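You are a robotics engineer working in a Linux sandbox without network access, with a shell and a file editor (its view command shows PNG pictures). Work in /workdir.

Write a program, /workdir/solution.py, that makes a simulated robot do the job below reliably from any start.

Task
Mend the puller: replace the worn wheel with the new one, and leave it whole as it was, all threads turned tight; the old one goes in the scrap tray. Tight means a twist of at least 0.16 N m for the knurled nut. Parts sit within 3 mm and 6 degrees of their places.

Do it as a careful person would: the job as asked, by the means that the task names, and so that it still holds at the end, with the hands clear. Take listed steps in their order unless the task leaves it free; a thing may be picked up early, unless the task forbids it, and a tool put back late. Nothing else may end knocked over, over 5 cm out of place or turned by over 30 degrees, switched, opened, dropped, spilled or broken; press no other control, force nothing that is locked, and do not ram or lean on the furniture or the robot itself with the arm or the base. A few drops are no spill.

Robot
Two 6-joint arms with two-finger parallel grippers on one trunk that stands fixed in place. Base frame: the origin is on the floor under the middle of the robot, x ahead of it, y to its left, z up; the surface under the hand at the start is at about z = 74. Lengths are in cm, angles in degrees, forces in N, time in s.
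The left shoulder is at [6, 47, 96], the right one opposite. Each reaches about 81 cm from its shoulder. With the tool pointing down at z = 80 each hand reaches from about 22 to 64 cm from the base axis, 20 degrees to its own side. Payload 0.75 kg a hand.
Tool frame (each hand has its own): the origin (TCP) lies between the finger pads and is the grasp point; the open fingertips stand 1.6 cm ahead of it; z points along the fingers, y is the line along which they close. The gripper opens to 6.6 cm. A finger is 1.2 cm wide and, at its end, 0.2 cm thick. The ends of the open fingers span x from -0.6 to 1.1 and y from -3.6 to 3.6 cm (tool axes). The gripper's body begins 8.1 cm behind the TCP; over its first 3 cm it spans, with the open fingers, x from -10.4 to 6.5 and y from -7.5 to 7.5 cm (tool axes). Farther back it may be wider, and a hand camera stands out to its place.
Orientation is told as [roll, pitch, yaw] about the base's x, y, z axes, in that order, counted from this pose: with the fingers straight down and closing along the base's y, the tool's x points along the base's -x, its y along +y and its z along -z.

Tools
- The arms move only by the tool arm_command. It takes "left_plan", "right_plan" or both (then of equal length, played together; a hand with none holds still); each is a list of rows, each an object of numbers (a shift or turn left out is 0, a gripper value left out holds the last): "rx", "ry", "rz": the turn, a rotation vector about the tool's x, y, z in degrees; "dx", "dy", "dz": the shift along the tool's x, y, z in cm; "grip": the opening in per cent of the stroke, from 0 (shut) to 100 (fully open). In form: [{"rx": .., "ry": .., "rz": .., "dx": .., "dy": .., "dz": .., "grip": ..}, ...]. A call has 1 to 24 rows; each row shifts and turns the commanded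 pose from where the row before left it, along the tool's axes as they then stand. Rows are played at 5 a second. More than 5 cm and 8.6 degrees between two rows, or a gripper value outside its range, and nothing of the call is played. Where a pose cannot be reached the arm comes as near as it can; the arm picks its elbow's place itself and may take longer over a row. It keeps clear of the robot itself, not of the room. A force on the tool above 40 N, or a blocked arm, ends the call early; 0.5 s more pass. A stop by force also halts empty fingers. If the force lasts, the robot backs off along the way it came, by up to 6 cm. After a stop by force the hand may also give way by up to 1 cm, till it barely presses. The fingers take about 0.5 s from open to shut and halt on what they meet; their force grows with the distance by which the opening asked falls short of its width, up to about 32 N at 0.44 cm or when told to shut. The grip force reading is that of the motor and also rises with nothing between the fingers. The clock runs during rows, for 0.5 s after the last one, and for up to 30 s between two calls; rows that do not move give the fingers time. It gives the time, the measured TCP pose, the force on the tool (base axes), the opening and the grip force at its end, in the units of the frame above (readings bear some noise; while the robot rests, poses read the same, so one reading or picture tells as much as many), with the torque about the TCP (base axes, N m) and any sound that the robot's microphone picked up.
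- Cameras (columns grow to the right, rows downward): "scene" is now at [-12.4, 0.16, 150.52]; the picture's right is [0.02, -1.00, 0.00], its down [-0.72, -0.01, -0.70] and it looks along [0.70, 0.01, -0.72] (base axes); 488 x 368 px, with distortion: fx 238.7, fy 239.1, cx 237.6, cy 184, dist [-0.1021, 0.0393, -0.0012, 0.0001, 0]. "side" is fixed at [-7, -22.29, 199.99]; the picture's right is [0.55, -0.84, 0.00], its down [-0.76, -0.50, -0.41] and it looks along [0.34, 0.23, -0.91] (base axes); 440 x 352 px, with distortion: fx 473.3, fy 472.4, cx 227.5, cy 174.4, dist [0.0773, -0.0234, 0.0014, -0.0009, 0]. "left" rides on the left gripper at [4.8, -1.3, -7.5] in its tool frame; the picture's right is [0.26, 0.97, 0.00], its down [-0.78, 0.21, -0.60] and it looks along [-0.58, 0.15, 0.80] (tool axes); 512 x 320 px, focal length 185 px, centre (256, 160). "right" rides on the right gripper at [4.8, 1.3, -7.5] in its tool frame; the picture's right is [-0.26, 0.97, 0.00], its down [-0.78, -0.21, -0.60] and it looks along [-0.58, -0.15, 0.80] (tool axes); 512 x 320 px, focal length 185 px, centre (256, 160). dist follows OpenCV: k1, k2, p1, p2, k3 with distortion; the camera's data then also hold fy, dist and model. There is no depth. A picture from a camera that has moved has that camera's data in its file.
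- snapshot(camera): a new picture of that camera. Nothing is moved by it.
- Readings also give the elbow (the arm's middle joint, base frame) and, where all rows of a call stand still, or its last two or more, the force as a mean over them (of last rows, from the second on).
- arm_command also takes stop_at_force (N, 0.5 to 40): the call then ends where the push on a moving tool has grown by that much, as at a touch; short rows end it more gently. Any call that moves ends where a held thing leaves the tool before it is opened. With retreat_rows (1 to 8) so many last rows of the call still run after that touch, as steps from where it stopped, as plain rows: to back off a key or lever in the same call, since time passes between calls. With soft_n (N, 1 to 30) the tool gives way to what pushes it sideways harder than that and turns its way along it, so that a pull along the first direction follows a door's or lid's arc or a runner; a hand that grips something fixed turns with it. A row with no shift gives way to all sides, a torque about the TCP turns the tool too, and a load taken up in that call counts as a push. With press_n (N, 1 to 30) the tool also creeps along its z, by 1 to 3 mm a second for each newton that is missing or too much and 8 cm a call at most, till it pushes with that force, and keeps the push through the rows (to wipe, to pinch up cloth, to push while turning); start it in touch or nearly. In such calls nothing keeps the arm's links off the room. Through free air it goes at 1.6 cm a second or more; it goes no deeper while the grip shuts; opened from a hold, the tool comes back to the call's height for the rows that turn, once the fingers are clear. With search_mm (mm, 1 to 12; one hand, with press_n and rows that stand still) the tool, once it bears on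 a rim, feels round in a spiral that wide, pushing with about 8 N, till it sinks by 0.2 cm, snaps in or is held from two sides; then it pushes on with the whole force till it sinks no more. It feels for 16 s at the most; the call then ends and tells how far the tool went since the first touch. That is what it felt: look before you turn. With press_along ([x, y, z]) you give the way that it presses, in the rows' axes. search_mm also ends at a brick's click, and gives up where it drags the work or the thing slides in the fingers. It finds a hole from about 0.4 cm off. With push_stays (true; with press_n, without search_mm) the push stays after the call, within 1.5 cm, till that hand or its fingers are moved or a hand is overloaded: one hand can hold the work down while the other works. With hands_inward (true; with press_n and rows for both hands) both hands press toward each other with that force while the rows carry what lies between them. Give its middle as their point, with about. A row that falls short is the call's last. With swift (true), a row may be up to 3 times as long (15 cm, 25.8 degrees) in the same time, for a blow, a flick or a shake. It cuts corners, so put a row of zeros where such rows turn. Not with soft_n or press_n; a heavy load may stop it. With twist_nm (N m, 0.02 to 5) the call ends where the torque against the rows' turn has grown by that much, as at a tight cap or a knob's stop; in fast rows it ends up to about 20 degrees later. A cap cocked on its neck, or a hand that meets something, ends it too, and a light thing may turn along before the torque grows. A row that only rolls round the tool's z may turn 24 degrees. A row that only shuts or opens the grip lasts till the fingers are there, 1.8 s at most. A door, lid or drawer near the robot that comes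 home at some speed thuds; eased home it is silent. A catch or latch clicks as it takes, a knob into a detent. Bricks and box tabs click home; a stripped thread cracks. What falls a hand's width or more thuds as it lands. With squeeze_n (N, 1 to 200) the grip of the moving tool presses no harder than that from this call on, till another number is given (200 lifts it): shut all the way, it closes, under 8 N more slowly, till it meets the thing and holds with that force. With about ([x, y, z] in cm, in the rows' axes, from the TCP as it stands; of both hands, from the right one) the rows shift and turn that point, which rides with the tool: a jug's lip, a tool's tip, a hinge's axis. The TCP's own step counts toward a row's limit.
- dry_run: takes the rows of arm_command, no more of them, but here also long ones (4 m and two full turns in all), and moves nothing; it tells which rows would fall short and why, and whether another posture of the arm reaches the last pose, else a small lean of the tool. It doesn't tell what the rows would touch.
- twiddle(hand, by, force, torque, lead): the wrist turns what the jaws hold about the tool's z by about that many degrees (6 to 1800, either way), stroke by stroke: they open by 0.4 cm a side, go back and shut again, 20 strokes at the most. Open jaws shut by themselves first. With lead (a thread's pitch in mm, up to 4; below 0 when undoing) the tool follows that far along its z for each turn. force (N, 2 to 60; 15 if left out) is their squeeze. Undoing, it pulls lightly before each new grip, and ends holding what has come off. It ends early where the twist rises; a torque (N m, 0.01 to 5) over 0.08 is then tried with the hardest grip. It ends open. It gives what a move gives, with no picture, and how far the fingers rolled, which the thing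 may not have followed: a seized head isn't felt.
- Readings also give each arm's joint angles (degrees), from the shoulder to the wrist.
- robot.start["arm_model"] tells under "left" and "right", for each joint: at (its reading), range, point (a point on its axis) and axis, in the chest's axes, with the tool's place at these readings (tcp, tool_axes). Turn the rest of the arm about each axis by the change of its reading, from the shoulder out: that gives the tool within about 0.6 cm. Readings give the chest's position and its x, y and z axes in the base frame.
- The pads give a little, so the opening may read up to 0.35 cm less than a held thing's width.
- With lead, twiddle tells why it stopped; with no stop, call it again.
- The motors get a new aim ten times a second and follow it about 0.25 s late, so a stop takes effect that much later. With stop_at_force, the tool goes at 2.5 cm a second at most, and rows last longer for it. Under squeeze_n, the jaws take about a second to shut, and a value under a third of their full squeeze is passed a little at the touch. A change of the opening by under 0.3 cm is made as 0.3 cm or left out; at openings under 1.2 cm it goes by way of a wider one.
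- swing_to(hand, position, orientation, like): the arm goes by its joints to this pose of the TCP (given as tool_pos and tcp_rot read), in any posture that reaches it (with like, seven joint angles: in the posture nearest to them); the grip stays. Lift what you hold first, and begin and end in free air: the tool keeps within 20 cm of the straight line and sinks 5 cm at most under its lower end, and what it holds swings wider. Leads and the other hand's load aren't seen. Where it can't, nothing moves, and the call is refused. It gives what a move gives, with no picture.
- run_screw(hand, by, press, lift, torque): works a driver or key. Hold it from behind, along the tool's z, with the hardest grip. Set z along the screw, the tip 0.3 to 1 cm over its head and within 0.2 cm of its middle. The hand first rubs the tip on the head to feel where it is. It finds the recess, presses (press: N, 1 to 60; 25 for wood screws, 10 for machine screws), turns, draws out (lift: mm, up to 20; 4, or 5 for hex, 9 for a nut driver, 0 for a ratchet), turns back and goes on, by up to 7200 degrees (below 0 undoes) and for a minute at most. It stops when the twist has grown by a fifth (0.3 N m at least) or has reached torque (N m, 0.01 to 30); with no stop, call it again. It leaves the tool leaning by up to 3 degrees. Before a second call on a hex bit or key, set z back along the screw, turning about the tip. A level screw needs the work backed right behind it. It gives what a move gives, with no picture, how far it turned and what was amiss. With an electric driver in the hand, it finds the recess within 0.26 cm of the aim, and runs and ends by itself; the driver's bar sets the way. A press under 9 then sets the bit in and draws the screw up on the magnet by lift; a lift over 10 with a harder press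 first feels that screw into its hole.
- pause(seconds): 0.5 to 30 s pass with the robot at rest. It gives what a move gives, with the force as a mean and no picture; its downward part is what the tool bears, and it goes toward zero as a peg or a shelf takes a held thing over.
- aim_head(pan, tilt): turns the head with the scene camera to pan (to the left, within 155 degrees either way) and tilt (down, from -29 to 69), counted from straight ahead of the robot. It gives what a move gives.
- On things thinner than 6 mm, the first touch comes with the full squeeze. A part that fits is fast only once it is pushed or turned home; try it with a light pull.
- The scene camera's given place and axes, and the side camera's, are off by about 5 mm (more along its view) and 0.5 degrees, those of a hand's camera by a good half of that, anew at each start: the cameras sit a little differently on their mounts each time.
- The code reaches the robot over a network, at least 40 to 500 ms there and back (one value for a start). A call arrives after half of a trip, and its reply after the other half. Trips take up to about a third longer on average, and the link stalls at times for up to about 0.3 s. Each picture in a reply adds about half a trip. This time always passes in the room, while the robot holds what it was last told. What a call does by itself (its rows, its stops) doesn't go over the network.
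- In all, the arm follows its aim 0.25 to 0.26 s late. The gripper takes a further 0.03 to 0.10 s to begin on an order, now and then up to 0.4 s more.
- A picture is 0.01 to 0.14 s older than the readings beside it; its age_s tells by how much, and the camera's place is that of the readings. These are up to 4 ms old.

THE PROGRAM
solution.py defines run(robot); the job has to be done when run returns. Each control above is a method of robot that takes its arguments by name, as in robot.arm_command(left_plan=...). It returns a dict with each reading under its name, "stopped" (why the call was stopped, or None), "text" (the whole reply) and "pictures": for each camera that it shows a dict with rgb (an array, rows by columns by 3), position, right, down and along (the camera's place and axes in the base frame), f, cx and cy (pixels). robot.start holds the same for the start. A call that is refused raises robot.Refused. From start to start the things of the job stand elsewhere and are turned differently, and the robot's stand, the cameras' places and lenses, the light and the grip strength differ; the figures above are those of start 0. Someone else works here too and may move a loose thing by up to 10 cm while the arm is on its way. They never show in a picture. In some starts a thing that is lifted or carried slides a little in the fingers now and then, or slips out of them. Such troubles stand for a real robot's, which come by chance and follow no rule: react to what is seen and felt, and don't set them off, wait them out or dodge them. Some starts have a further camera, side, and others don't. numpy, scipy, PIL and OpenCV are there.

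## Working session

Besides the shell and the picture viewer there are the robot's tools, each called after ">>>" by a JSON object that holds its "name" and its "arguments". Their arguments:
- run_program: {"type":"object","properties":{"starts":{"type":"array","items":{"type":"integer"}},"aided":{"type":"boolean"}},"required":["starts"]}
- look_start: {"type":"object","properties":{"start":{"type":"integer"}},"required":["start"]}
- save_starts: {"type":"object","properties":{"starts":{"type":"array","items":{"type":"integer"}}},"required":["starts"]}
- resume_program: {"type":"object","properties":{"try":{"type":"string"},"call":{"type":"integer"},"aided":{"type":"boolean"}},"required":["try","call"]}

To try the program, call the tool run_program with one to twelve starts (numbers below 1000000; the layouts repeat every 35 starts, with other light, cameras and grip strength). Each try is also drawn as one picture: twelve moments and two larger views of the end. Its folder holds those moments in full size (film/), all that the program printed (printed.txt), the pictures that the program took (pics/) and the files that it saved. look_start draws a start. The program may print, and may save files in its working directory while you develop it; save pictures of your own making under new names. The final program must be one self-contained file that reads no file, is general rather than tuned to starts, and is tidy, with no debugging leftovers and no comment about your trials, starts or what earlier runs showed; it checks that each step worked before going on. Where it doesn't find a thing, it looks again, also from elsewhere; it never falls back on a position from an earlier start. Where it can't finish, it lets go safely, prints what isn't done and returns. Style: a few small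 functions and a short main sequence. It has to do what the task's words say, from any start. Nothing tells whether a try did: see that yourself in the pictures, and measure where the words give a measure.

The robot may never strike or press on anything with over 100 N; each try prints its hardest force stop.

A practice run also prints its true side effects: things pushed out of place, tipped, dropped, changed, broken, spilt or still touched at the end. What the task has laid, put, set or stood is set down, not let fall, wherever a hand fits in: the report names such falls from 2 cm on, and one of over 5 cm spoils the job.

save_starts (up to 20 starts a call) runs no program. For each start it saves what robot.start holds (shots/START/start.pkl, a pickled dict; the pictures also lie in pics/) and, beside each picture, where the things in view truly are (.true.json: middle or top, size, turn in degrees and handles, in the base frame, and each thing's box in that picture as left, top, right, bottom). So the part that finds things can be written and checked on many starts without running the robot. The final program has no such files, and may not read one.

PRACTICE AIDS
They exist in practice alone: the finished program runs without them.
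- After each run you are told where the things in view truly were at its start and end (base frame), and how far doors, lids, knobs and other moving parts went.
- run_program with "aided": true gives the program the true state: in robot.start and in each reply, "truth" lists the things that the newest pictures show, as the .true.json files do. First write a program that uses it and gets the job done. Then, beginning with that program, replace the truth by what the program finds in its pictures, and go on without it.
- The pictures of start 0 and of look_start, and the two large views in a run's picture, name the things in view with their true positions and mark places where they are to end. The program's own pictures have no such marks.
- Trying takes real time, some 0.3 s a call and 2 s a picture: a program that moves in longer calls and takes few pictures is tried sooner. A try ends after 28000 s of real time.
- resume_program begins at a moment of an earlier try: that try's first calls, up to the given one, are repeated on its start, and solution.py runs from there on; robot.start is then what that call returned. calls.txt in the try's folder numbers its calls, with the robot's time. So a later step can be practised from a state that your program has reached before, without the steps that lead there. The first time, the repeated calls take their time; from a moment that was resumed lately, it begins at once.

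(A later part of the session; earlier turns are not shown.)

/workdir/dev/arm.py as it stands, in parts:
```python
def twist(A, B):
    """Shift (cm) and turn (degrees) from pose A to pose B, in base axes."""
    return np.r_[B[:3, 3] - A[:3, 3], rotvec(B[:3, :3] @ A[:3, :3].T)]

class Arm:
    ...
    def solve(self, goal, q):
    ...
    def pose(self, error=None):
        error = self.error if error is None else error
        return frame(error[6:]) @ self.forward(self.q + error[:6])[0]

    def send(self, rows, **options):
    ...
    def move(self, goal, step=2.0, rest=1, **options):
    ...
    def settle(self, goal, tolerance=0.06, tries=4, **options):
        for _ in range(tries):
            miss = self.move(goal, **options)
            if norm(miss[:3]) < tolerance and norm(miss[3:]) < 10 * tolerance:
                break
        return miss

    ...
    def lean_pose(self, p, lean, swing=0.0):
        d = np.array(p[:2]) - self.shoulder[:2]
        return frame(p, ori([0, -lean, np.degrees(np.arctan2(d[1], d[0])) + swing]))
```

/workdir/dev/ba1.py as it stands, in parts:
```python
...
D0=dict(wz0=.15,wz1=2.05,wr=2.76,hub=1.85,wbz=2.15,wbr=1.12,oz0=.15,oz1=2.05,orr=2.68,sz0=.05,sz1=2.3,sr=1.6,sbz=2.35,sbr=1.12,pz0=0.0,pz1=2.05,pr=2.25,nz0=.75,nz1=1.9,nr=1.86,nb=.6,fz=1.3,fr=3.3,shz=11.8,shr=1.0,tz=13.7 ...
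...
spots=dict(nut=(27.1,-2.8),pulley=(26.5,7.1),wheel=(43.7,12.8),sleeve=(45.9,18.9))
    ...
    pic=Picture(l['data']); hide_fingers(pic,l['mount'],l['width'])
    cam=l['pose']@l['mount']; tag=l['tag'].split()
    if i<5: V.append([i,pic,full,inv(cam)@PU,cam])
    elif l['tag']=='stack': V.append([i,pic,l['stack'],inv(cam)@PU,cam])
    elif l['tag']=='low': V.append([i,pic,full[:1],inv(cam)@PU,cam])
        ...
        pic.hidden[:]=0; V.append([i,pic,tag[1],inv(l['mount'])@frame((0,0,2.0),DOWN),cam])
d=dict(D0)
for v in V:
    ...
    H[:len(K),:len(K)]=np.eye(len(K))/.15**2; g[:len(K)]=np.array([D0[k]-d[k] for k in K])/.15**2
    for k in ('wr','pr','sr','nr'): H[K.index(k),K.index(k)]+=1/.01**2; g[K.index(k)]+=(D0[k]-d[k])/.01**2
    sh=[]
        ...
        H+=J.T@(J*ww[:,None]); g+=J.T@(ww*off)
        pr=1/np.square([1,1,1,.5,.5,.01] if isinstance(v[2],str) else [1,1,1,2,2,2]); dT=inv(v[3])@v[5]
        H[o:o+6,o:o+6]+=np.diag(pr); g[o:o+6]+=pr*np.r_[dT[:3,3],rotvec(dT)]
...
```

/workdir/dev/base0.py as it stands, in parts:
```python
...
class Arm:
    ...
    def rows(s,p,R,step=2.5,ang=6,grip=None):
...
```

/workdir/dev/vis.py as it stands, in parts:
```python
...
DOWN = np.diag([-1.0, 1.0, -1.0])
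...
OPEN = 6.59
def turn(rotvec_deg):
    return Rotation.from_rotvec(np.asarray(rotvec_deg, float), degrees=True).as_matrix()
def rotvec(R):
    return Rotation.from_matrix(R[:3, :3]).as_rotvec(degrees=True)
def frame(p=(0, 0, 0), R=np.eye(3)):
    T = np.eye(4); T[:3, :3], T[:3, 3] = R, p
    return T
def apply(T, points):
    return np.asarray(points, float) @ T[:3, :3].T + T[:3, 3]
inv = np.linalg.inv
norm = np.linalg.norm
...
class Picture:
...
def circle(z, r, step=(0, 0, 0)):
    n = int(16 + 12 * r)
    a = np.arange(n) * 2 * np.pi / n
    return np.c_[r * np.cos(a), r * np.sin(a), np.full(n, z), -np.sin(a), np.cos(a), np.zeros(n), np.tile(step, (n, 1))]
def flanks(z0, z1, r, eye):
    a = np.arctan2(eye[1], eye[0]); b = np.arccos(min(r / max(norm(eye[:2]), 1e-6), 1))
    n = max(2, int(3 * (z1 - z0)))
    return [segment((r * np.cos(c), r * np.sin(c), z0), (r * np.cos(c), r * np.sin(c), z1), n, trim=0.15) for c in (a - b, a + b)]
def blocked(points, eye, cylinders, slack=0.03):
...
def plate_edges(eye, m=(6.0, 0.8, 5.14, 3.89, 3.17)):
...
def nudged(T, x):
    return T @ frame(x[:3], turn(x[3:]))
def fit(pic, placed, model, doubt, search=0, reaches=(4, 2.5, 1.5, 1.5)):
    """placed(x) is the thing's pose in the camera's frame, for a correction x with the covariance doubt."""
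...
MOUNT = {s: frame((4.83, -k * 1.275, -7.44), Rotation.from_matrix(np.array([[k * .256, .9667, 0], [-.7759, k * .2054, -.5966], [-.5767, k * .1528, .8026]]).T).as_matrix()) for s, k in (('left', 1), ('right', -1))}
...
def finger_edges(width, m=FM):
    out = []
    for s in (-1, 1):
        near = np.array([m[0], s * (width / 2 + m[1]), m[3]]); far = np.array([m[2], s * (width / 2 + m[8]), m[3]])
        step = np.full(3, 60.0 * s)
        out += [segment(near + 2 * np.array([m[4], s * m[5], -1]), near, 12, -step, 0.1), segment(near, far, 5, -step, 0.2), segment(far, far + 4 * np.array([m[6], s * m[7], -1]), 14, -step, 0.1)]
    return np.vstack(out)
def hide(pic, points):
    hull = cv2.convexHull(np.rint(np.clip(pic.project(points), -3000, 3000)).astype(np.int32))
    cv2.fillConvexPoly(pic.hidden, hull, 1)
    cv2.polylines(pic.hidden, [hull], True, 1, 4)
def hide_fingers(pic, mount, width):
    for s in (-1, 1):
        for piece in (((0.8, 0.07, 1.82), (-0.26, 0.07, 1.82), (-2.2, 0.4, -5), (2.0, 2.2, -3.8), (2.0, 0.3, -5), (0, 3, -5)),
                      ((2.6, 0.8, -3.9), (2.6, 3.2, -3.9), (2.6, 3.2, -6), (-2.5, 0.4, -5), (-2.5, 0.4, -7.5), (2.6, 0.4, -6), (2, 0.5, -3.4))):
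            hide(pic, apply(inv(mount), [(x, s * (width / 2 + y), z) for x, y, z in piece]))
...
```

View /workdir/v/a.png

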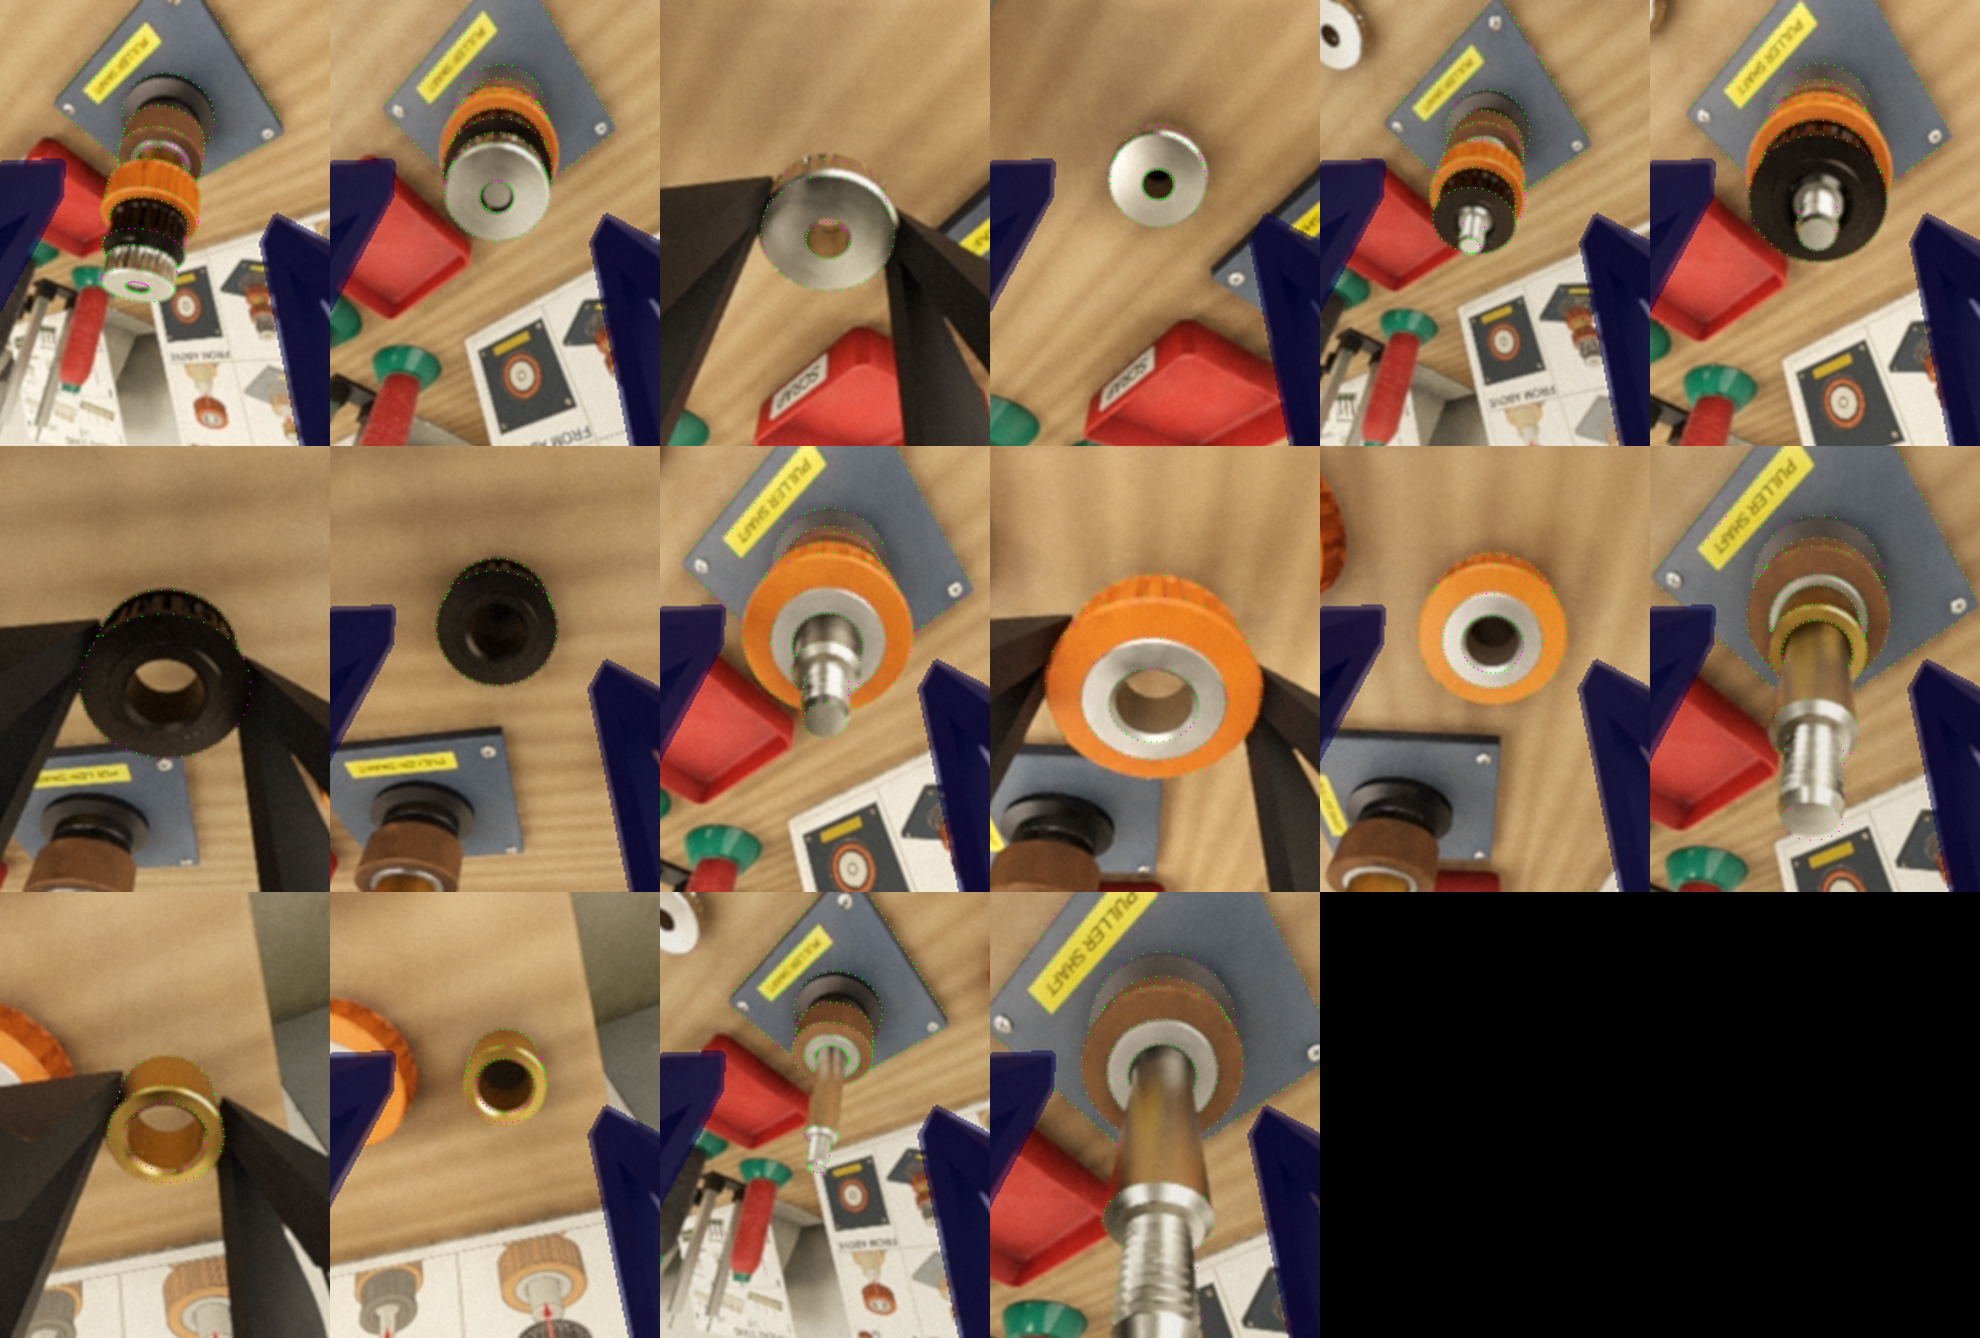

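```bash
cd /workdir; cat > dev/parts.py <<'EOF'

HUB = (0, 90, 160)
PLAIN = (0, 0, 0)
PARTS = {
 'worn':   dict(body=(0.10, 2.06, 2.74), rings=[(2.2, 1.87, HUB), (2.25, 1.15, PLAIN)], h=2.2),
 'wheel':  dict(body=(0.12, 2.10, 2.78), rings=[(2.2, 1.87, HUB), (2.25, 1.15, PLAIN)], h=2.2),
 'sleeve': dict(body=(0.15, 2.33, 1.59), rings=[(2.33, 1.12, PLAIN)], h=2.4),
 'pulley': dict(body=(0.10, 2.06, 2.22), rings=[], h=2.1),
 'nut':    dict(body=(0.68, 1.96, 1.87), rings=[(2.0, 0.61, PLAIN)], h=2.0),
}
SEATS = [3.4, 5.6, 8.0, 10.2, 12.3]
TIP = 14.05
SHAFT = [(0.8, 1.0, 3.29), (1.0, 3.4, 2.0), (3.4, 11.91, 0.98), (11.91, 13.8, 0.6)]
def part_edges(name, eye, z=0):
    z0, z1, r = PARTS[name]['body']
    return [circle(z + z0, r), circle(z + z1, r)] + flanks(z + z0, z + z1, r, eye) + [circle(z + h, rr, step) for h, rr, step in PARTS[name]['rings']]
def puller_model(stack):
    solid = SHAFT + [(s + PARTS[n]['body'][0], s + PARTS[n]['body'][1], PARTS[n]['body'][2]) for n, s in zip(stack, SEATS)]
    def model(eye):
        e = np.vstack(plate_edges(eye))
        e = e[~blocked(e[:, :3], eye, solid, -0.15)]
        r = [circle(1.0, 3.29)] + sum((part_edges(n, eye, s) for n, s in zip(stack, SEATS)), [])
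        if len(stack) < 5: r += [circle(11.91, 0.98), circle(TIP, 0.5)] + flanks(12.3, 13.8, 0.6, eye)
        r = np.vstack(r)
        return np.vstack([e, r[~blocked(r[:, :3], eye, solid)]])
    return model
def part_model(name):
    def model(eye):
        r = np.vstack(part_edges(name, eye))
        return r[~blocked(r[:, :3], eye, [PARTS[name]['body']])]
    return model

LOG = []
def snap(A, tag=''):
    reply = A.robot.snapshot(camera=A.side)
    pic = Picture(reply['pictures'][A.side])
    hide_fingers(pic, A.mount, A.width)
    pic.truth = reply.get('truth')
    LOG.append(dict(tag=tag, side=A.side, data=reply['pictures'][A.side], truth=reply.get('truth'), q=A.q, read=A.read, width=A.width, mount=A.mount, pose=A.pose(), error=A.error))
    return pic
def calibrate(A):
    pic = Picture(A.robot.snapshot(camera=A.side)['pictures'][A.side])
    placed = lambda x: nudged(inv(MOUNT[A.side]), x)
    x, _, share, n = fit(pic, placed, lambda eye: finger_edges(A.width), np.diag(np.square([.4, .4, .4, .05, .05, .05])), 18, (4, 3, 2, 1.5))
    A.mount = inv(placed(x))
    print('mount', x[:3], share)
def locate(A, pic, puller, stack, search=0):
    moved = abs(A.q - A.q_seen)
    doubt = A.doubt + np.diag(np.square(np.r_[0.08 + 0.02 * moved, [0.05] * 3]))
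    x, doubt, share, n = fit(pic, lambda x: inv(A.pose(A.error + x) @ A.mount) @ puller, puller_model(stack), doubt, search, (6, 4, 2.5, 1.5) if search else (4, 2.5, 1.5, 1.5))
    before = A.pose()
    if share > 0.5:
        A.error, A.doubt, A.q_seen = A.error + x, doubt, A.q
    LOG[-1].update(pose=A.pose(), error=A.error, stack=list(stack))
    print('  locate %.2f %d' % (share, n), twist(before, A.pose()))
def in_hand(A, pic, name, load):
    hidden, pic.hidden = pic.hidden, pic.hidden * 0
    x, _, share, n = fit(pic, lambda x: inv(A.mount) @ nudged(load, x), part_model(name), np.diag(np.square([.3, .1, .4, .5, 1.5, .01])), 0, (6, 4, 2.5, 1.5, 1.5))
    load = nudged(load, x)
    pic.hidden = hidden
    z0, z1, r = PARTS[name]['body']
    hide(pic, apply(inv(A.mount) @ load, np.vstack([circle(z, r + .05)[:, :3] for z in (z0, z1)])))
    print('  in hand %.2f' % share, load[:3, 3], np.degrees(load[:2, 2]))
    return load
def grip(A, opening, **o):
    A.send([{'grip': float(np.clip(opening / OPEN * 100, 0, 100))}, {'dx': 0.0}], **o)
def tr(pic, name):
    return [(t['centre'], t['tilt'], t['yaw']) for t in pic.truth or [] if t['name'] == name and 'centre' in t]
def roll(A, by, lead=0, **o):
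    n = int(np.ceil(abs(by) / 23))
    return A.send([{'rz': by / n, 'dz': lead * by / 360 / n}] * n + [{'dx': 0.}], **o)
np.set_printoptions(precision=2, suppress=True, linewidth=160)
EOF
cat > dev/e9.py <<'EOF'
def run(robot):
    B=Arm(robot,'right'); B.move(B.lean_pose([30,-30,108],0))
    A=Arm(robot,'left')
    P=frame((38.5,.5,74));c=P[:3,3]
    stack=['worn','sleeve','wheel','pulley','nut']
    A.move(A.lean_pose(c+(-3,4,24),5)); calibrate(A)
    locate(A,snap(A),P,stack,30)
    for off,lean,sw in (((-4,0,18),10,50),((0,4,19),10,-40),((0,0,18),0,0)):
        A.move(A.lean_pose(c+off,lean,sw)); locate(A,snap(A),P,stack,12)
    z=14.5
    A.move(A.lean_pose(c+(0,0,18),0,-140))
    A.move(A.lean_pose(c+(0,0,z),0,-140)); locate(A,snap(A),P,stack)
    for k in range(8):
        A.settle(A.lean_pose(c+(0,0,z),0,-140),.1,2)
        grip(A,0); roll(A,-276,.175)
        if k==7: break
        grip(A,5); roll(A,276); z+=.13
    A.move(frame((0,0,2))@A.pose()); roll(A,276)
    load=in_hand(A,snap(A,'held'),'nut',frame((0,0,2.2),DOWN))
    for d in ((0,0),(.15,0),(0,.15),(-.25,0),(0,-.25),(.35,0)):
        H=A.lean_pose(c,0,0)[:3,:3]@DOWN
        def at(z,d=d): return frame(c+(*d,z),H)@inv(load)
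        A.move(at(16.5)); pic=snap(A,'above'); load=in_hand(A,pic,'nut',load); locate(A,pic,P,stack[:4])
        A.settle(at(14.6),.05,5)
        where=lambda: (A.pose()@load)[:3,3]-c
        print(d,'above',where(),tr(snap(A),'knurled nut'))
        for z in (14.,13.5,13.0):
            A.move(at(z),step=.2); print('   down',z,where(),A.force,tr(snap(A),'knurled nut'))
        A.move(at(16.5)); print('   up',where(),A.force,tr(snap(A),'knurled nut'))
        if where()[2]<15.5 or A.width<3: break
    pickle.dump(LOG,open('log.pkl','wb'))
EOF
cat dev/vis.py dev/arm.py dev/parts.py dev/e9.py > solution.py
```

```text
(no output)
```

>>> {"name": "run_program", "arguments": {"starts": [0], "aided": true}}

```text
start 0: the program ran to its end; ended at 147 s after 79 calls; force stops 0; side effects: none; picture: runs/012_start0/film.png
truly, at the start (base frame, cm): wheel middle [35.4, 16.2, 75.1], turned 81.0 degrees; wheel middle [38.5, 0.5, 83.1], turned -90.0 degrees; toothed pulley middle [38.5, 0.5, 85.2], turned -90.0 degrees; knurled nut middle [38.5, 0.5, 87.3], turned -90.0 degrees; worn wheel middle [38.5, 0.5, 78.5], turned -90.0 degrees; scrap tray top [39.5, -14.7, 74.4], turned -90.0 degrees; binding thread cone middle [28.5, -29.2, 82.4], turned -40.0 degrees; scrap tray middle [39.5, -14.7, 75.5], turned -90.0 degrees; binding thread cone middle [41.0, -29.2, 82.4], turned 10.0 degrees; binding thread cone middle [53.5, -29.2, 82.4], turned -90.0 degrees; square post middle [50.0, -39.7, 86.6], turned -90.0 degrees; puller leaflet middle [64.8, 1.5, 87.3], turned -92.0 degrees; square post middle [56.0, -39.7, 86.6], turned -90.0 degrees
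truly, at the end (base frame, cm): wheel middle [35.4, 16.2, 75.1], turned 81.0 degrees; wheel middle [38.5, 0.5, 83.1], turned -90.0 degrees; toothed pulley middle [38.5, 0.5, 85.2], turned -90.0 degrees; knurled nut middle [38.5, 0.5, 88.4], turned 160.0 degrees; worn wheel middle [38.5, 0.5, 78.5], turned -90.0 degrees; scrap tray top [39.5, -14.7, 74.4], turned -90.0 degrees; scrap tray middle [39.5, -14.7, 75.5], turned -90.0 degrees; binding thread cone middle [28.5, -29.2, 82.4], turned -40.0 degrees; puller leaflet middle [64.8, 1.5, 87.3], turned -92.0 degrees; binding thread cone middle [41.0, -29.2, 82.4], turned 10.0 degrees; square post middle [50.0, -39.7, 86.6], turned -90.0 degrees; binding thread cone middle [53.5, -29.2, 82.4], turned -90.0 degrees; square post middle [56.0, -39.7, 86.6], turned -90.0 degrees; post holder middle [53.0, -39.7, 75.6], turned 0.0 degrees; thread guide bar middle [27.0, -58.2, 75.8], turned -90.0 degrees; bar rest middle [27.0, -58.2, 74.7], turned -90.0 degrees
mount [ 0.41 -0.32 -0.52] 0.9193548387096774
  locate 0.90 361 [ 0.2  -0.27 -0.22  0.15  0.56  4.25]
  locate 0.90 371 [-0.09  0.15  0.21 -0.27  0.16  0.43]
  locate 0.87 356 [-0.1  -0.12 -0.07  0.43 -0.64 -0.48]
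  locate 0.90 316 [-0.01  0.18 -0.1  -0.17  0.27  0.08]
  locate 0.81 257 [-0.13  0.07  0.01 -0.1  -0.06 -0.5 ]
  in hand 0.87 [-0.12  0.02  2.44] [-0.51 -0.11]
  in hand 0.77 [-0.1   0.01  2.41] [-0.95 -0.19]
  locate 0.87 235 [ 0.06 -0.02 -0.04 -0.05 -0.03  0.28]
(0, 0) above [ 0.04  0.02 14.94] [([38.4, 0.7, 90.3], 2, 165.0)]
   down 14.0 [ 0.01  0.15 13.62] [-3.7  6.2  0.4] [([38.4, 0.8, 89.0], 1, 165.0)]
   down 13.5 [-0.03 -0.   13.53] [-3.   4.  -0.5] [([38.4, 0.6, 88.9], 1, 165.0)]
   down 13.0 [ 0.07 -0.09 13.02] [ 1.2 -3.1  5.6] [([38.5, 0.5, 88.4], 0, 163.0)]
STOPPED stopped in row 3 (left hand): the held thing left the tool; the commanded pose is now the measured one
   up [ 0.01  0.15 16.22] [-0.3  1.3  0.1] [([38.5, 0.5, 88.4], 0, 160.0)]
```

```bash
cd /workdir; cat runs/012_start0/printed.txt | cut -c1-150
```

```text
mount [ 0.41 -0.32 -0.52] 0.9193548387096774
  locate 0.90 361 [ 0.2  -0.27 -0.22  0.15  0.56  4.25]
  locate 0.90 371 [-0.09  0.15  0.21 -0.27  0.16  0.43]
  locate 0.87 356 [-0.1  -0.12 -0.07  0.43 -0.64 -0.48]
  locate 0.90 316 [-0.01  0.18 -0.1  -0.17  0.27  0.08]
  locate 0.81 257 [-0.13  0.07  0.01 -0.1  -0.06 -0.5 ]
  in hand 0.87 [-0.12  0.02  2.44] [-0.51 -0.11]
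  in hand 0.77 [-0.1   0.01  2.41] [-0.95 -0.19]
  locate 0.87 235 [ 0.06 -0.02 -0.04 -0.05 -0.03  0.28]
(0, 0) above [ 0.04  0.02 14.94] [([38.4, 0.7, 90.3], 2, 165.0)]
   down 14.0 [ 0.01  0.15 13.62] [-3.7  6.2  0.4] [([38.4, 0.8, 89.0], 1, 165.0)]
   down 13.5 [-0.03 -0.   13.53] [-3.   4.  -0.5] [([38.4, 0.6, 88.9], 1, 165.0)]
   down 13.0 [ 0.07 -0.09 13.02] [ 1.2 -3.1  5.6] [([38.5, 0.5, 88.4], 0, 163.0)]
STOPPED stopped in row 3 (left hand): the held thing left the tool; the commanded pose is now the measured one
   up [ 0.01  0.15 16.22] [-0.3  1.3  0.1] [([38.5, 0.5, 88.4], 0, 160.0)]
```

```bash
cd /workdir; python3 - <<'EOF'
s=open('dev/ba1.py').read()
s=s.replace("    for k in ('wr','pr','sr','nr'): H","    for k in (): H")
s=s.replace("pr=1/np.square([1,1,1,.5,.5,.01] if isinstance(v[2],str) else [1,1,1,2,2,2]); dT=inv(v[3])@v[5]",
"park='park' in L[v[0]]['tag']\n        if park: v[5]=inv(v[4])@frame((*spots[v[2]],74+ZB))\n        pr=1/np.square([1,1,.02 if park else 1,.5,.5,.01] if isinstance(v[2],str) else [1,1,1,2,2,2]); dT=inv(v[3])@v[5]")
s=s.replace("d=dict(D0)","D0.update(nr=1.8,nz1=1.93,sr=1.56,fz=1.0)\nZB=0.0\nd=dict(D0)")
s=s.replace("cam=l['pose']@l['mount'];","cam=l['pose']@l['mount']\n    if 'park' in l['tag']: cam[2,3]+=l['read'][2,3]-.05-l['pose'][2,3]\n   ")
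open('dev/ba2.py','w').write(s)
EOF
python3 dev/ba2.py | sed 's/np.float64//g' | grep -v true-read; python3 -c "
import pickle
L=pickle.load(open('runs/011_start0/log.pkl','rb'))
for l in L:
  if l['tag'].split()[:1] in (['held'],['over']):
    n=l['tag'].split()[1]
    t=[t for t in l['truth'] if n in t['name'] and abs(t['centre'][0]-l['read'][0,3])<1 and abs(t['centre'][2]-l['read'][2,3])<3]
    print(l['tag'],[round(l['read'][2,3]-.1-x['foot_top_z'][0],2) for x in t])
"
```

```text
0.7645726318833574
0.8103487399163919
0.8320090409306935
0.8470403391753722
0.8349467142762678
0.8449915875341651
0.8484448148903537
{'wz0': ((0.13), (0.03)), 'wz1': ((2.1), (0.01)), 'wr': ((2.77), (0.0)), 'hub': ((1.87), (0.0)), 'wbz': ((2.26), (0.01)), 'wbr': ((1.15), (0.0)), 'oz0': ((0.09), (0.03)), 'oz1': ((2.06), (0.02)), 'orr': ((2.74), (0.0)), 'sz0': ((0.14), (0.04)), 'sz1': ((2.31), (0.03)), 'sr': ((1.57), (0.01)), 'sbz': ((2.42), (0.03)), 'sbr': ((1.14), (0.01)), 'pz0': ((0.11), (0.02)), 'pz1': ((2.09), (0.02)), 'pr': ((2.21), (0.0)), 'nz0': ((0.68), (0.02)), 'nz1': ((1.96), (0.01)), 'nr': ((1.86), (0.01)), 'nb': ((0.61), (0.0)), 'fz': ((0.96), (0.04)), 'fr': ((3.28), (0.01)), 'shz': ((11.91), (0.01)), 'shr': ((0.98), (0.01)), 'tz': ((13.75), (0.15)), 'tr': ((0.6), (0.01)), 'topz': ((14.06), (0.01)), 'topr': ((0.5), (0.01))}
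14 held nut 0.76 [-0.05  0.01  2.3 ] [-0.1  0.1]
15 over nut 0.71 [-0.08  0.02  2.34] [ 0.2 -0. ]
16 parked nut 0.79 [27.   -2.7  73.99] [ 0.1 -0.1]
21 held pulley 0.88 [-0.03 -0.05  1.81] [ 0.5 -0.1]
22 over pulley 0.75 [-0.03 -0.04  1.8 ] [ 0.5 -0.2]
23 parked pulley 0.95 [26.5   7.02 74.02] [ 0.  -0.1]
28 held wheel 0.85 [-0.16 -0.05  1.63] [0.8 0.5]
29 over wheel 0.89 [-0.19 -0.03  1.64] [ 1.5 -0.2]
30 parked wheel 0.90 [43.87 12.79 73.98] [ 0.1 -0.1]
35 held sleeve 0.55 [-0.1  -0.02  2.38] [-0.2  0.7]
36 over sleeve 0.58 [-0.06 -0.03  2.27] [-0.1  0.3]
37 parked sleeve 0.81 [46.12 18.89 74.  ] [ 0.1 -0. ]
held nut [np.float64(1.96)]
over nut [np.float64(2.04)]
held pulley [np.float64(1.68)]
over pulley [np.float64(1.87)]
held wheel [np.float64(1.48)]
over wheel [np.float64(1.7)]
held sleeve [np.float64(2.11)]
over sleeve [np.float64(2.24)]
```

```bash
cd /workdir; cat dev/e6.py; cut -c1-170 runs/008_start0/printed.txt | head -90
```

```text
def run(robot):
    B=Arm(robot,'right'); B.move(B.lean_pose([30,-25,108],0))
    A=Arm(robot,'left')
    P=frame((38.5,.5,74));c=P[:3,3]
    stack=['worn','sleeve','wheel','pulley','nut']
    A.move(A.lean_pose(c+(0,0,24),20)); calibrate(A)
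    locate(A,snap(A),P,stack,30)
    for off,lean,sw in (((0,0,19),25,0),((-3,5,17),35,0),((0,0,19),15,50),((0,0,19),15,-40),((0,0,18),0,0)):
        A.move(A.lean_pose(c+off,lean,sw)); locate(A,snap(A),P,stack,12)
    print(A.settle(A.lean_pose(c+(0,0,16.5),0),.1)); locate(A,snap(A),P,stack)
    print(A.settle(A.lean_pose(c+(0,0,14.4),0),.1)); locate(A,snap(A),P,stack)
    print(A.settle(A.lean_pose(c+(0,0,14.4),0),.1))
    grip(A,0); print('w',A.width,A.reply['left_finger_force']); p=snap(A,'grip nut'); print(tr(p,'knurled nut'))
    for k in range(3):
        r=robot.twiddle(hand='left',by=-360,force=20,lead=-1.5); A.take(r)
        print([l for l in r['text'].split('\n') if not l.startswith(('right','chest','head','left_','left j'))],A.pose()[:3,3],A.width,r['stopped'])
        p=snap(A,'undo'); print(tr(p,'knurled nut'))
    pickle.dump(LOG,open('log.pkl','wb'))
mount [ 0.16 -0.06  0.04] 0.5645161290322581
  locate 0.55 136 [-0.32  0.26  0.73  1.15  2.2   3.47] [-0.07 -0.5  -0.29  0.03  3.    3.58  0.14 -0.51  0.38]
  locate 0.39 87 [0. 0. 0. 0. 0. 0.] [-0.07 -0.5  -0.29  0.03  3.    3.58  0.14 -0.51  0.38]
  locate 0.52 197 [ 0.65 -0.32 -0.3   0.45 -0.43 -0.6 ] [-0.94  0.14 -1.36  0.94  3.57  1.18  0.04 -0.9   0.07]
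  locate 0.81 224 [ 0.18 -0.   -0.92 -2.14 -1.33  1.46] [-1.14  0.96 -0.83  0.42  0.06  3.36 -0.5  -0.25  0.02]
  locate 0.42 127 [0. 0. 0. 0. 0. 0.] [-1.14  0.96 -0.83  0.42  0.06  3.36 -0.5  -0.25  0.02]
  locate 0.82 272 [-0.04 -0.31 -0.15  0.19 -0.54 -0.08] [-0.36  0.7   0.01 -0.14 -0.67  4.04 -0.06 -0.24  0.05]
[ 0.04  0.06 -0.15  0.16  0.02  0.04]
  locate 0.86 283 [-0.    0.01  0.    0.09 -0.06 -0.05] [-0.3   0.69  0.02 -0.23 -0.64  4.05 -0.04 -0.23  0.05]
[-0.13  0.1   0.08  0.06  0.3  -0.1 ]
  locate 0.83 272 [-0.01 -0.02  0.12 -0.05 -0.09 -0.08] [-0.27  0.61  0.01 -0.28 -0.63  4.   -0.05 -0.23  0.08]
[ 0.01 -0.07  0.03 -0.3  -0.09 -0.02]
w 3.63 32.0
[([38.5, 0.5, 87.4], 0, -90.0)]
['clock: 128.9', 'fingers rolled: -346.0', 'strokes: 7'] [38.91  0.35 88.82] 6.55 None
[([38.5, 0.5, 87.5], 0, -106.0)]
['clock: 158.0', 'fingers rolled: -34.0', 'strokes: 3', 'stopped: the arm has no room for the strokes'] [38.85  0.55 89.  ] 3.7 the arm has no room for the strokes
[([38.5, 0.5, 87.5], 0, -72.0)]
['clock: 223.0', 'fingers rolled: -72.0', 'strokes: 4'] [38.9   0.34 88.59] 6.59 None
[([38.5, 0.5, 87.6], 0, -1.0)]
```

```bash
cd /workdir; cat > dev/e10.py <<'EOF'
def run(robot):
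    B=Arm(robot,'right'); B.move(B.lean_pose([30,-30,108],0))
    A=Arm(robot,'left')
    aim=A.read.copy(); out=[]
    def go(goal,step,rest=1):
        nonlocal aim
        way=twist(aim,goal); n=int(max(1,np.ceil(norm(way[:3])/step),np.ceil(norm(way[3:])/6))); rows=[]; s=aim
        for f in np.arange(1,n+1)/n:
            via=frame(s[:3,3]+f*way[:3],turn(f*way[3:])@s[:3,:3]); r=inv(aim)@via; aim=via
            rows.append(dict(zip(('dx','dy','dz','rx','ry','rz'),np.r_[r[:3,3],rotvec(r)].tolist())))
        q0=A.q; A.send(rows+[{'dx':0.}]*rest); qc=A.solve(aim,A.q)
        print('%5.1f %.1f'%(way[2],step),'dq',A.q-q0,'lag',qc-A.q,'xyz',aim[:3,3]-A.read[:3,3])
    for xy,lean in (((38.5,.5),0),((38.5,.5),30),((30,14),20)):
        print(xy,lean); z=104; go(A.lean_pose((*xy,z),lean),3)
        for dz,st in ((-6,2),(-2,2),(-2,.5),(-.5,.5),(-.3,.3),(-.3,.3),(4,2),(2,.5),(.5,.5),(-3,1),(-1,.2),(6,4),(-6,4),(-1,1),(-1,1),(0,1)):
            z+=dz; go(A.lean_pose((*xy,z),lean),st)
EOF
cat dev/vis.py dev/arm.py dev/parts.py dev/e10.py > solution.py
```

```text
(no output)
```

>>> {"name": "run_program", "arguments": {"starts": [0,35]}}

```text
start 0: the program ran to its end; ended at 78 s after 52 calls; force stops 0; side effects: none; picture: runs/013_start0/film.png
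truly, at the start (base frame, cm): wheel middle [35.4, 16.2, 75.1], turned 81.0 degrees; wheel middle [38.5, 0.5, 83.1], turned -90.0 degrees; toothed pulley middle [38.5, 0.5, 85.2], turned -90.0 degrees; knurled nut middle [38.5, 0.5, 87.3], turned -90.0 degrees; worn wheel middle [38.5, 0.5, 78.5], turned -90.0 degrees; scrap tray top [39.5, -14.7, 74.4], turned -90.0 degrees; binding thread cone middle [28.5, -29.2, 82.4], turned -40.0 degrees; scrap tray middle [39.5, -14.7, 75.5], turned -90.0 degrees; binding thread cone middle [41.0, -29.2, 82.4], turned 10.0 degrees; binding thread cone middle [53.5, -29.2, 82.4], turned -90.0 degrees; square post middle [50.0, -39.7, 86.6], turned -90.0 degrees; puller leaflet middle [64.8, 1.5, 87.3], turned -92.0 degrees; square post middle [56.0, -39.7, 86.6], turned -90.0 degrees
truly, at the end (base frame, cm): wheel middle [35.4, 16.2, 75.1], turned 81.0 degrees; wheel middle [38.5, 0.5, 83.1], turned -90.0 degrees; toothed pulley middle [38.5, 0.5, 85.2], turned -90.0 degrees; knurled nut middle [38.5, 0.5, 87.3], turned -90.0 degrees; worn wheel middle [38.5, 0.5, 78.5], turned -90.0 degrees; scrap tray top [39.5, -14.7, 74.4], turned -90.0 degrees; binding thread cone middle [28.5, -29.2, 82.4], turned -40.0 degrees; binding thread cone middle [41.0, -29.2, 82.4], turned 10.0 degrees; square post middle [50.0, -39.7, 86.6], turned -90.0 degrees; binding thread cone middle [53.5, -29.2, 82.4], turned -90.0 degrees; square post middle [56.0, -39.7, 86.6], turned -90.0 degrees; scrap tray middle [39.5, -14.7, 75.5], turned -90.0 degrees; post holder middle [53.0, -39.7, 75.6], turned 0.0 degrees; puller leaflet middle [64.8, 1.5, 87.3], turned -92.0 degrees; thread guide bar middle [27.0, -58.2, 75.8], turned -90.0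 degrees; bar rest middle [27.0, -58.2, 74.7], turned -90.0 degrees
85 -0.54]
 -1.0 1.0 dq [-0.01  0.68  1.26 -0.42 -1.9   0.56] lag [ -2.3    5.49  -8.02  11.81   1.19 -22.87] xyz [ 1.32 -2.87 -0.4 ]
 -1.0 1.0 dq [ 0.    0.63  0.91 -0.38 -1.39  0.41] lag [ -2.3    5.48  -7.92  12.19   0.96 -23.28] xyz [ 1.33 -2.9  -0.46]
  0.0 1.0 dq [-0.    0.11  0.06 -0.05 -0.05  0.15] lag [ -2.29   5.37  -7.98  12.24   1.01 -23.43] xyz [ 1.33 -2.92 -0.33]
(30, 14) 20
 10.6 3.0 dq [  5.4  -27.49  13.92   3.61  23.73   1.56] lag [ -8.76   3.79  -5.05   8.63  -0.51 -24.99] xyz [ 4.13 -0.32  0.44]
 -6.0 2.0 dq [  0.06   1.39   8.72  -0.8  -10.61   2.01] lag [ -8.82   4.83  -4.84   9.43  -1.25 -27.  ] xyz [ 4.34 -0.49 -0.41]
 -2.0 2.0 dq [-0.02  1.34  2.64 -0.53 -3.92  0.83] lag [ -8.8    4.79  -4.97   9.96  -1.13 -27.83] xyz [ 4.33 -0.5  -0.38]
 -2.0 0.5 dq [ 0.07  1.8   2.19 -0.84 -3.96  1.07] lag [ -8.87   4.54  -4.89  10.79  -0.97 -28.89] xyz [ 4.28 -0.39 -0.36]
 -0.5 0.5 dq [-0.04  0.41  0.52 -0.16 -0.92  0.2 ] lag [ -8.83   4.55  -4.88  10.95  -1.   -29.09] xyz [ 4.26 -0.4  -0.39]
 -0.3 0.3 dq [-0.01  0.34  0.21 -0.04 -0.46  0.09] lag [ -8.82   4.46  -4.78  10.99  -1.12 -29.18] xyz [ 4.26 -0.38 -0.39]
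 -0.3 0.3 dq [-0.05  0.29  0.35  0.02 -0.68  0.02] lag [ -8.77   4.44  -4.83  10.97  -1.01 -29.21] xyz [ 4.26 -0.37 -0.37]
  4.0 2.0 dq [ 0.01 -2.21 -3.68  1.05  7.26 -1.58] lag [ -8.78   3.54  -5.65   9.92  -0.64 -27.62] xyz [ 4.37 -0.69  0.82]
  2.0 0.5 dq [-0.01 -1.31 -2.7   0.52  3.95 -0.86] lag [ -8.77   3.66  -5.56   9.4   -0.8  -26.77] xyz [ 4.35 -0.66  0.77]
  0.5 0.5 dq [ 0.03 -0.33 -0.48  0.05  0.82 -0.01] lag [ -8.81   3.73  -5.77   9.36  -0.67 -26.76] xyz [ 4.38 -0.7   0.85]
 -3.0 1.0 dq [ 0.04  0.83  2.96 -0.56 -5.27  0.98] lag [ -8.85   4.69  -4.82   9.92  -1.09 -27.74] xyz [ 4.3  -0.41 -0.4 ]
 -1.0 0.2 dq [-0.    0.83  1.16 -0.32 -1.84  0.38] lag [ -8.85   4.58  -4.79  10.24  -1.15 -28.11] xyz [ 4.29 -0.41 -0.37]
  6.0 4.0 dq [-0.06 -2.54 -7.21  1.29 11.03 -2.13] lag [ -8.78   3.74  -5.58   8.94  -0.81 -25.98] xyz [ 4.33 -0.63  0.8 ]
 -6.0 4.0 dq [ -0.03   2.47   7.16  -1.08 -11.     1.79] lag [ -8.75   4.65  -4.75  10.02  -1.19 -27.77] xyz [ 4.28 -0.41 -0.43]
 -1.0 1.0 dq [ 0.01  0.9   1.15 -0.51 -1.94  0.72] lag [ -8.77   4.53  -4.77  10.52  -1.15 -28.49] xyz [ 4.24 -0.41 -0.39]
 -1.0 1.0 dq [ 0.08  0.87  1.12 -0.4  -1.95  0.63] lag [ -8.85   4.49  -4.82  10.93  -1.1  -29.11] xyz [ 4.28 -0.39 -0.38]
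  0.0 1.0 dq [-0.02 -0.    0.07 -0.01 -0.07 -0.  ] lag [ -8.83   4.5   -4.89  10.93  -1.04 -29.11] xyz [ 4.28 -0.41 -0.35]

start 35: the program ran to its end; ended at 78 s after 52 calls; force stops 0; side effects: none; picture: runs/013_start35/film.png
truly, at the start (base frame, cm): wheel middle [35.4, 16.2, 75.1], turned 81.0 degrees; spacer sleeve middle [38.5, 0.5, 80.8], turned -90.0 degrees; wheel middle [38.5, 0.5, 83.1], turned -90.0 degrees; toothed pulley middle [38.5, 0.5, 85.2], turned -90.0 degrees; knurled nut middle [38.5, 0.5, 87.3], turned -90.0 degrees; worn wheel middle [38.5, 0.5, 78.5], turned -90.0 degrees; scrap tray top [39.5, -14.7, 74.4], turned -90.0 degrees; binding thread cone middle [28.5, -29.2, 82.4], turned -40.0 degrees; binding thread cone middle [41.0, -29.2, 82.4], turned 10.0 degrees; scrap tray middle [39.5, -14.7, 75.5], turned -90.0 degrees; binding thread cone middle [53.5, -29.2, 82.4], turned -90.0 degrees; square post middle [50.0, -39.7, 86.6], turned -90.0 degrees; square post middle [56.0, -39.7, 86.6], turned -90.0 degrees; puller leaflet middle [64.8, 1.5, 87.3], turned -92.0 degrees
truly, at the end (base frame, cm): wheel middle [35.4, 16.2, 75.1], turned 81.0 degrees; spacer sleeve middle [38.5, 0.5, 80.8], turned -90.0 degrees; wheel middle [38.5, 0.5, 83.1], turned -90.0 degrees; toothed pulley middle [38.5, 0.5, 85.2], turned -90.0 degrees; knurled nut middle [38.5, 0.5, 87.3], turned -90.0 degrees; worn wheel middle [38.5, 0.5, 78.5], turned -90.0 degrees; scrap tray top [39.5, -14.7, 74.4], turned -90.0 degrees; binding thread cone middle [28.5, -29.2, 82.4], turned -40.0 degrees; binding thread cone middle [41.0, -29.2, 82.4], turned 10.0 degrees; square post middle [50.0, -39.7, 86.6], turned -90.0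 degrees; binding thread cone middle [53.5, -29.2, 82.4], turned -90.0 degrees; square post middle [56.0, -39.7, 86.6], turned -90.0 degrees; scrap tray middle [39.5, -14.7, 75.5], turned -90.0 degrees; post holder middle [53.0, -39.7, 75.6], turned 0.0 degrees; puller leaflet middle [64.8, 1.5, 87.3], turned -92.0 degrees; thread guide bar middle [27.0, -58.2, 75.8], turned -90.0 degrees
56 -1.7 ]
 -1.0 1.0 dq [ 0.    0.56  1.2  -0.32 -1.73  0.44] lag [ -1.68   7.7   -8.82   9.93   0.21 -18.83] xyz [ 1.55 -3.57 -1.68]
 -1.0 1.0 dq [-0.01  0.62  1.22 -0.43 -1.8   0.62] lag [ -1.67   7.69  -9.03  10.36   0.39 -19.45] xyz [ 1.55 -3.61 -1.61]
  0.0 1.0 dq [-0.02  0.05 -0.03  0.06  0.07 -0.06] lag [ -1.66   7.64  -9.    10.3    0.31 -19.39] xyz [ 1.55 -3.62 -1.57]
(30, 14) 20
 10.6 3.0 dq [  4.47 -27.32  12.22   3.03  25.31   1.47] lag [ -7.21   5.89  -4.38   7.28  -2.79 -20.86] xyz [ 3.97 -1.39 -1.06]
 -6.0 2.0 dq [  0.1    1.06   9.43  -0.71 -10.85   1.74] lag [ -7.3    7.26  -4.88   7.98  -3.29 -22.61] xyz [ 4.19 -1.59 -1.69]
 -2.0 2.0 dq [-0.02  1.2   2.83 -0.38 -4.01  0.57] lag [ -7.28   7.36  -5.21   8.36  -3.08 -23.18] xyz [ 4.19 -1.59 -1.64]
 -2.0 0.5 dq [-0.02  1.77  2.33 -0.44 -4.09  0.55] lag [ -7.27   7.13  -5.28   8.8   -2.8  -23.73] xyz [ 4.13 -1.45 -1.56]
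 -0.5 0.5 dq [-0.05  0.22  0.74 -0.16 -0.94  0.26] lag [ -7.22   7.33  -5.49   8.96  -2.81 -23.99] xyz [ 4.14 -1.55 -1.59]
 -0.3 0.3 dq [ 0.05  0.37  0.11 -0.09 -0.47  0.17] lag [ -7.26   7.23  -5.29   9.06  -2.91 -24.15] xyz [ 4.12 -1.46 -1.64]
 -0.3 0.3 dq [-0.01  0.23  0.31 -0.17 -0.51  0.36] lag [ -7.26   7.26  -5.29   9.23  -2.98 -24.51] xyz [ 4.1  -1.48 -1.67]
  4.0 2.0 dq [-0.02 -2.07 -3.94  0.79  7.37 -1.23] lag [ -7.24   6.22  -5.86   8.44  -2.73 -23.28] xyz [ 4.21 -1.82 -0.53]
  2.0 0.5 dq [-0.   -1.08 -2.7   0.42  3.72 -0.78] lag [ -7.24   6.11  -5.77   8.02  -2.66 -22.5 ] xyz [ 4.2  -1.78 -0.45]
  0.5 0.5 dq [ 0.02 -0.31 -0.78  0.16  1.05 -0.39] lag [ -7.26   6.16  -5.68   7.86  -2.77 -22.11] xyz [ 4.23 -1.77 -0.51]
 -3.0 1.0 dq [ 0.02  0.69  3.34 -0.42 -5.39  0.92] lag [ -7.28   7.26  -5.11   8.28  -3.06 -23.03] xyz [ 4.17 -1.56 -1.62]
 -1.0 0.2 dq [-0.03  0.72  1.24 -0.22 -1.94  0.33] lag [ -7.25   7.26  -5.17   8.49  -3.03 -23.36] xyz [ 4.14 -1.54 -1.63]
  6.0 4.0 dq [ 0.02 -2.13 -7.56  0.9  11.01 -1.71] lag [ -7.26   6.01  -5.6    7.6   -2.67 -21.66] xyz [ 4.2  -1.73 -0.42]
 -6.0 4.0 dq [ -0.02   2.05   7.54  -0.88 -10.92   1.69] lag [ -7.24   7.34  -5.15   8.48  -3.13 -23.34] xyz [ 4.15 -1.56 -1.68]
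 -1.0 1.0 dq [-0.03  0.8   1.22 -0.21 -2.02  0.24] lag [ -7.22   7.31  -5.24   8.69  -3.01 -23.58] xyz [ 4.13 -1.53 -1.66]
 -1.0 1.0 dq [ 0.05  0.8   1.24 -0.36 -1.99  0.62] lag [ -7.27   7.35  -5.41   9.05  -2.93 -24.2 ] xyz [ 4.15 -1.53 -1.64]
  0.0 1.0 dq [-0.02 -0.01  0.07 -0.   -0.07 -0.01] lag [ -7.25   7.35  -5.48   9.05  -2.86 -24.19] xyz [ 4.15 -1.55 -1.61]
```

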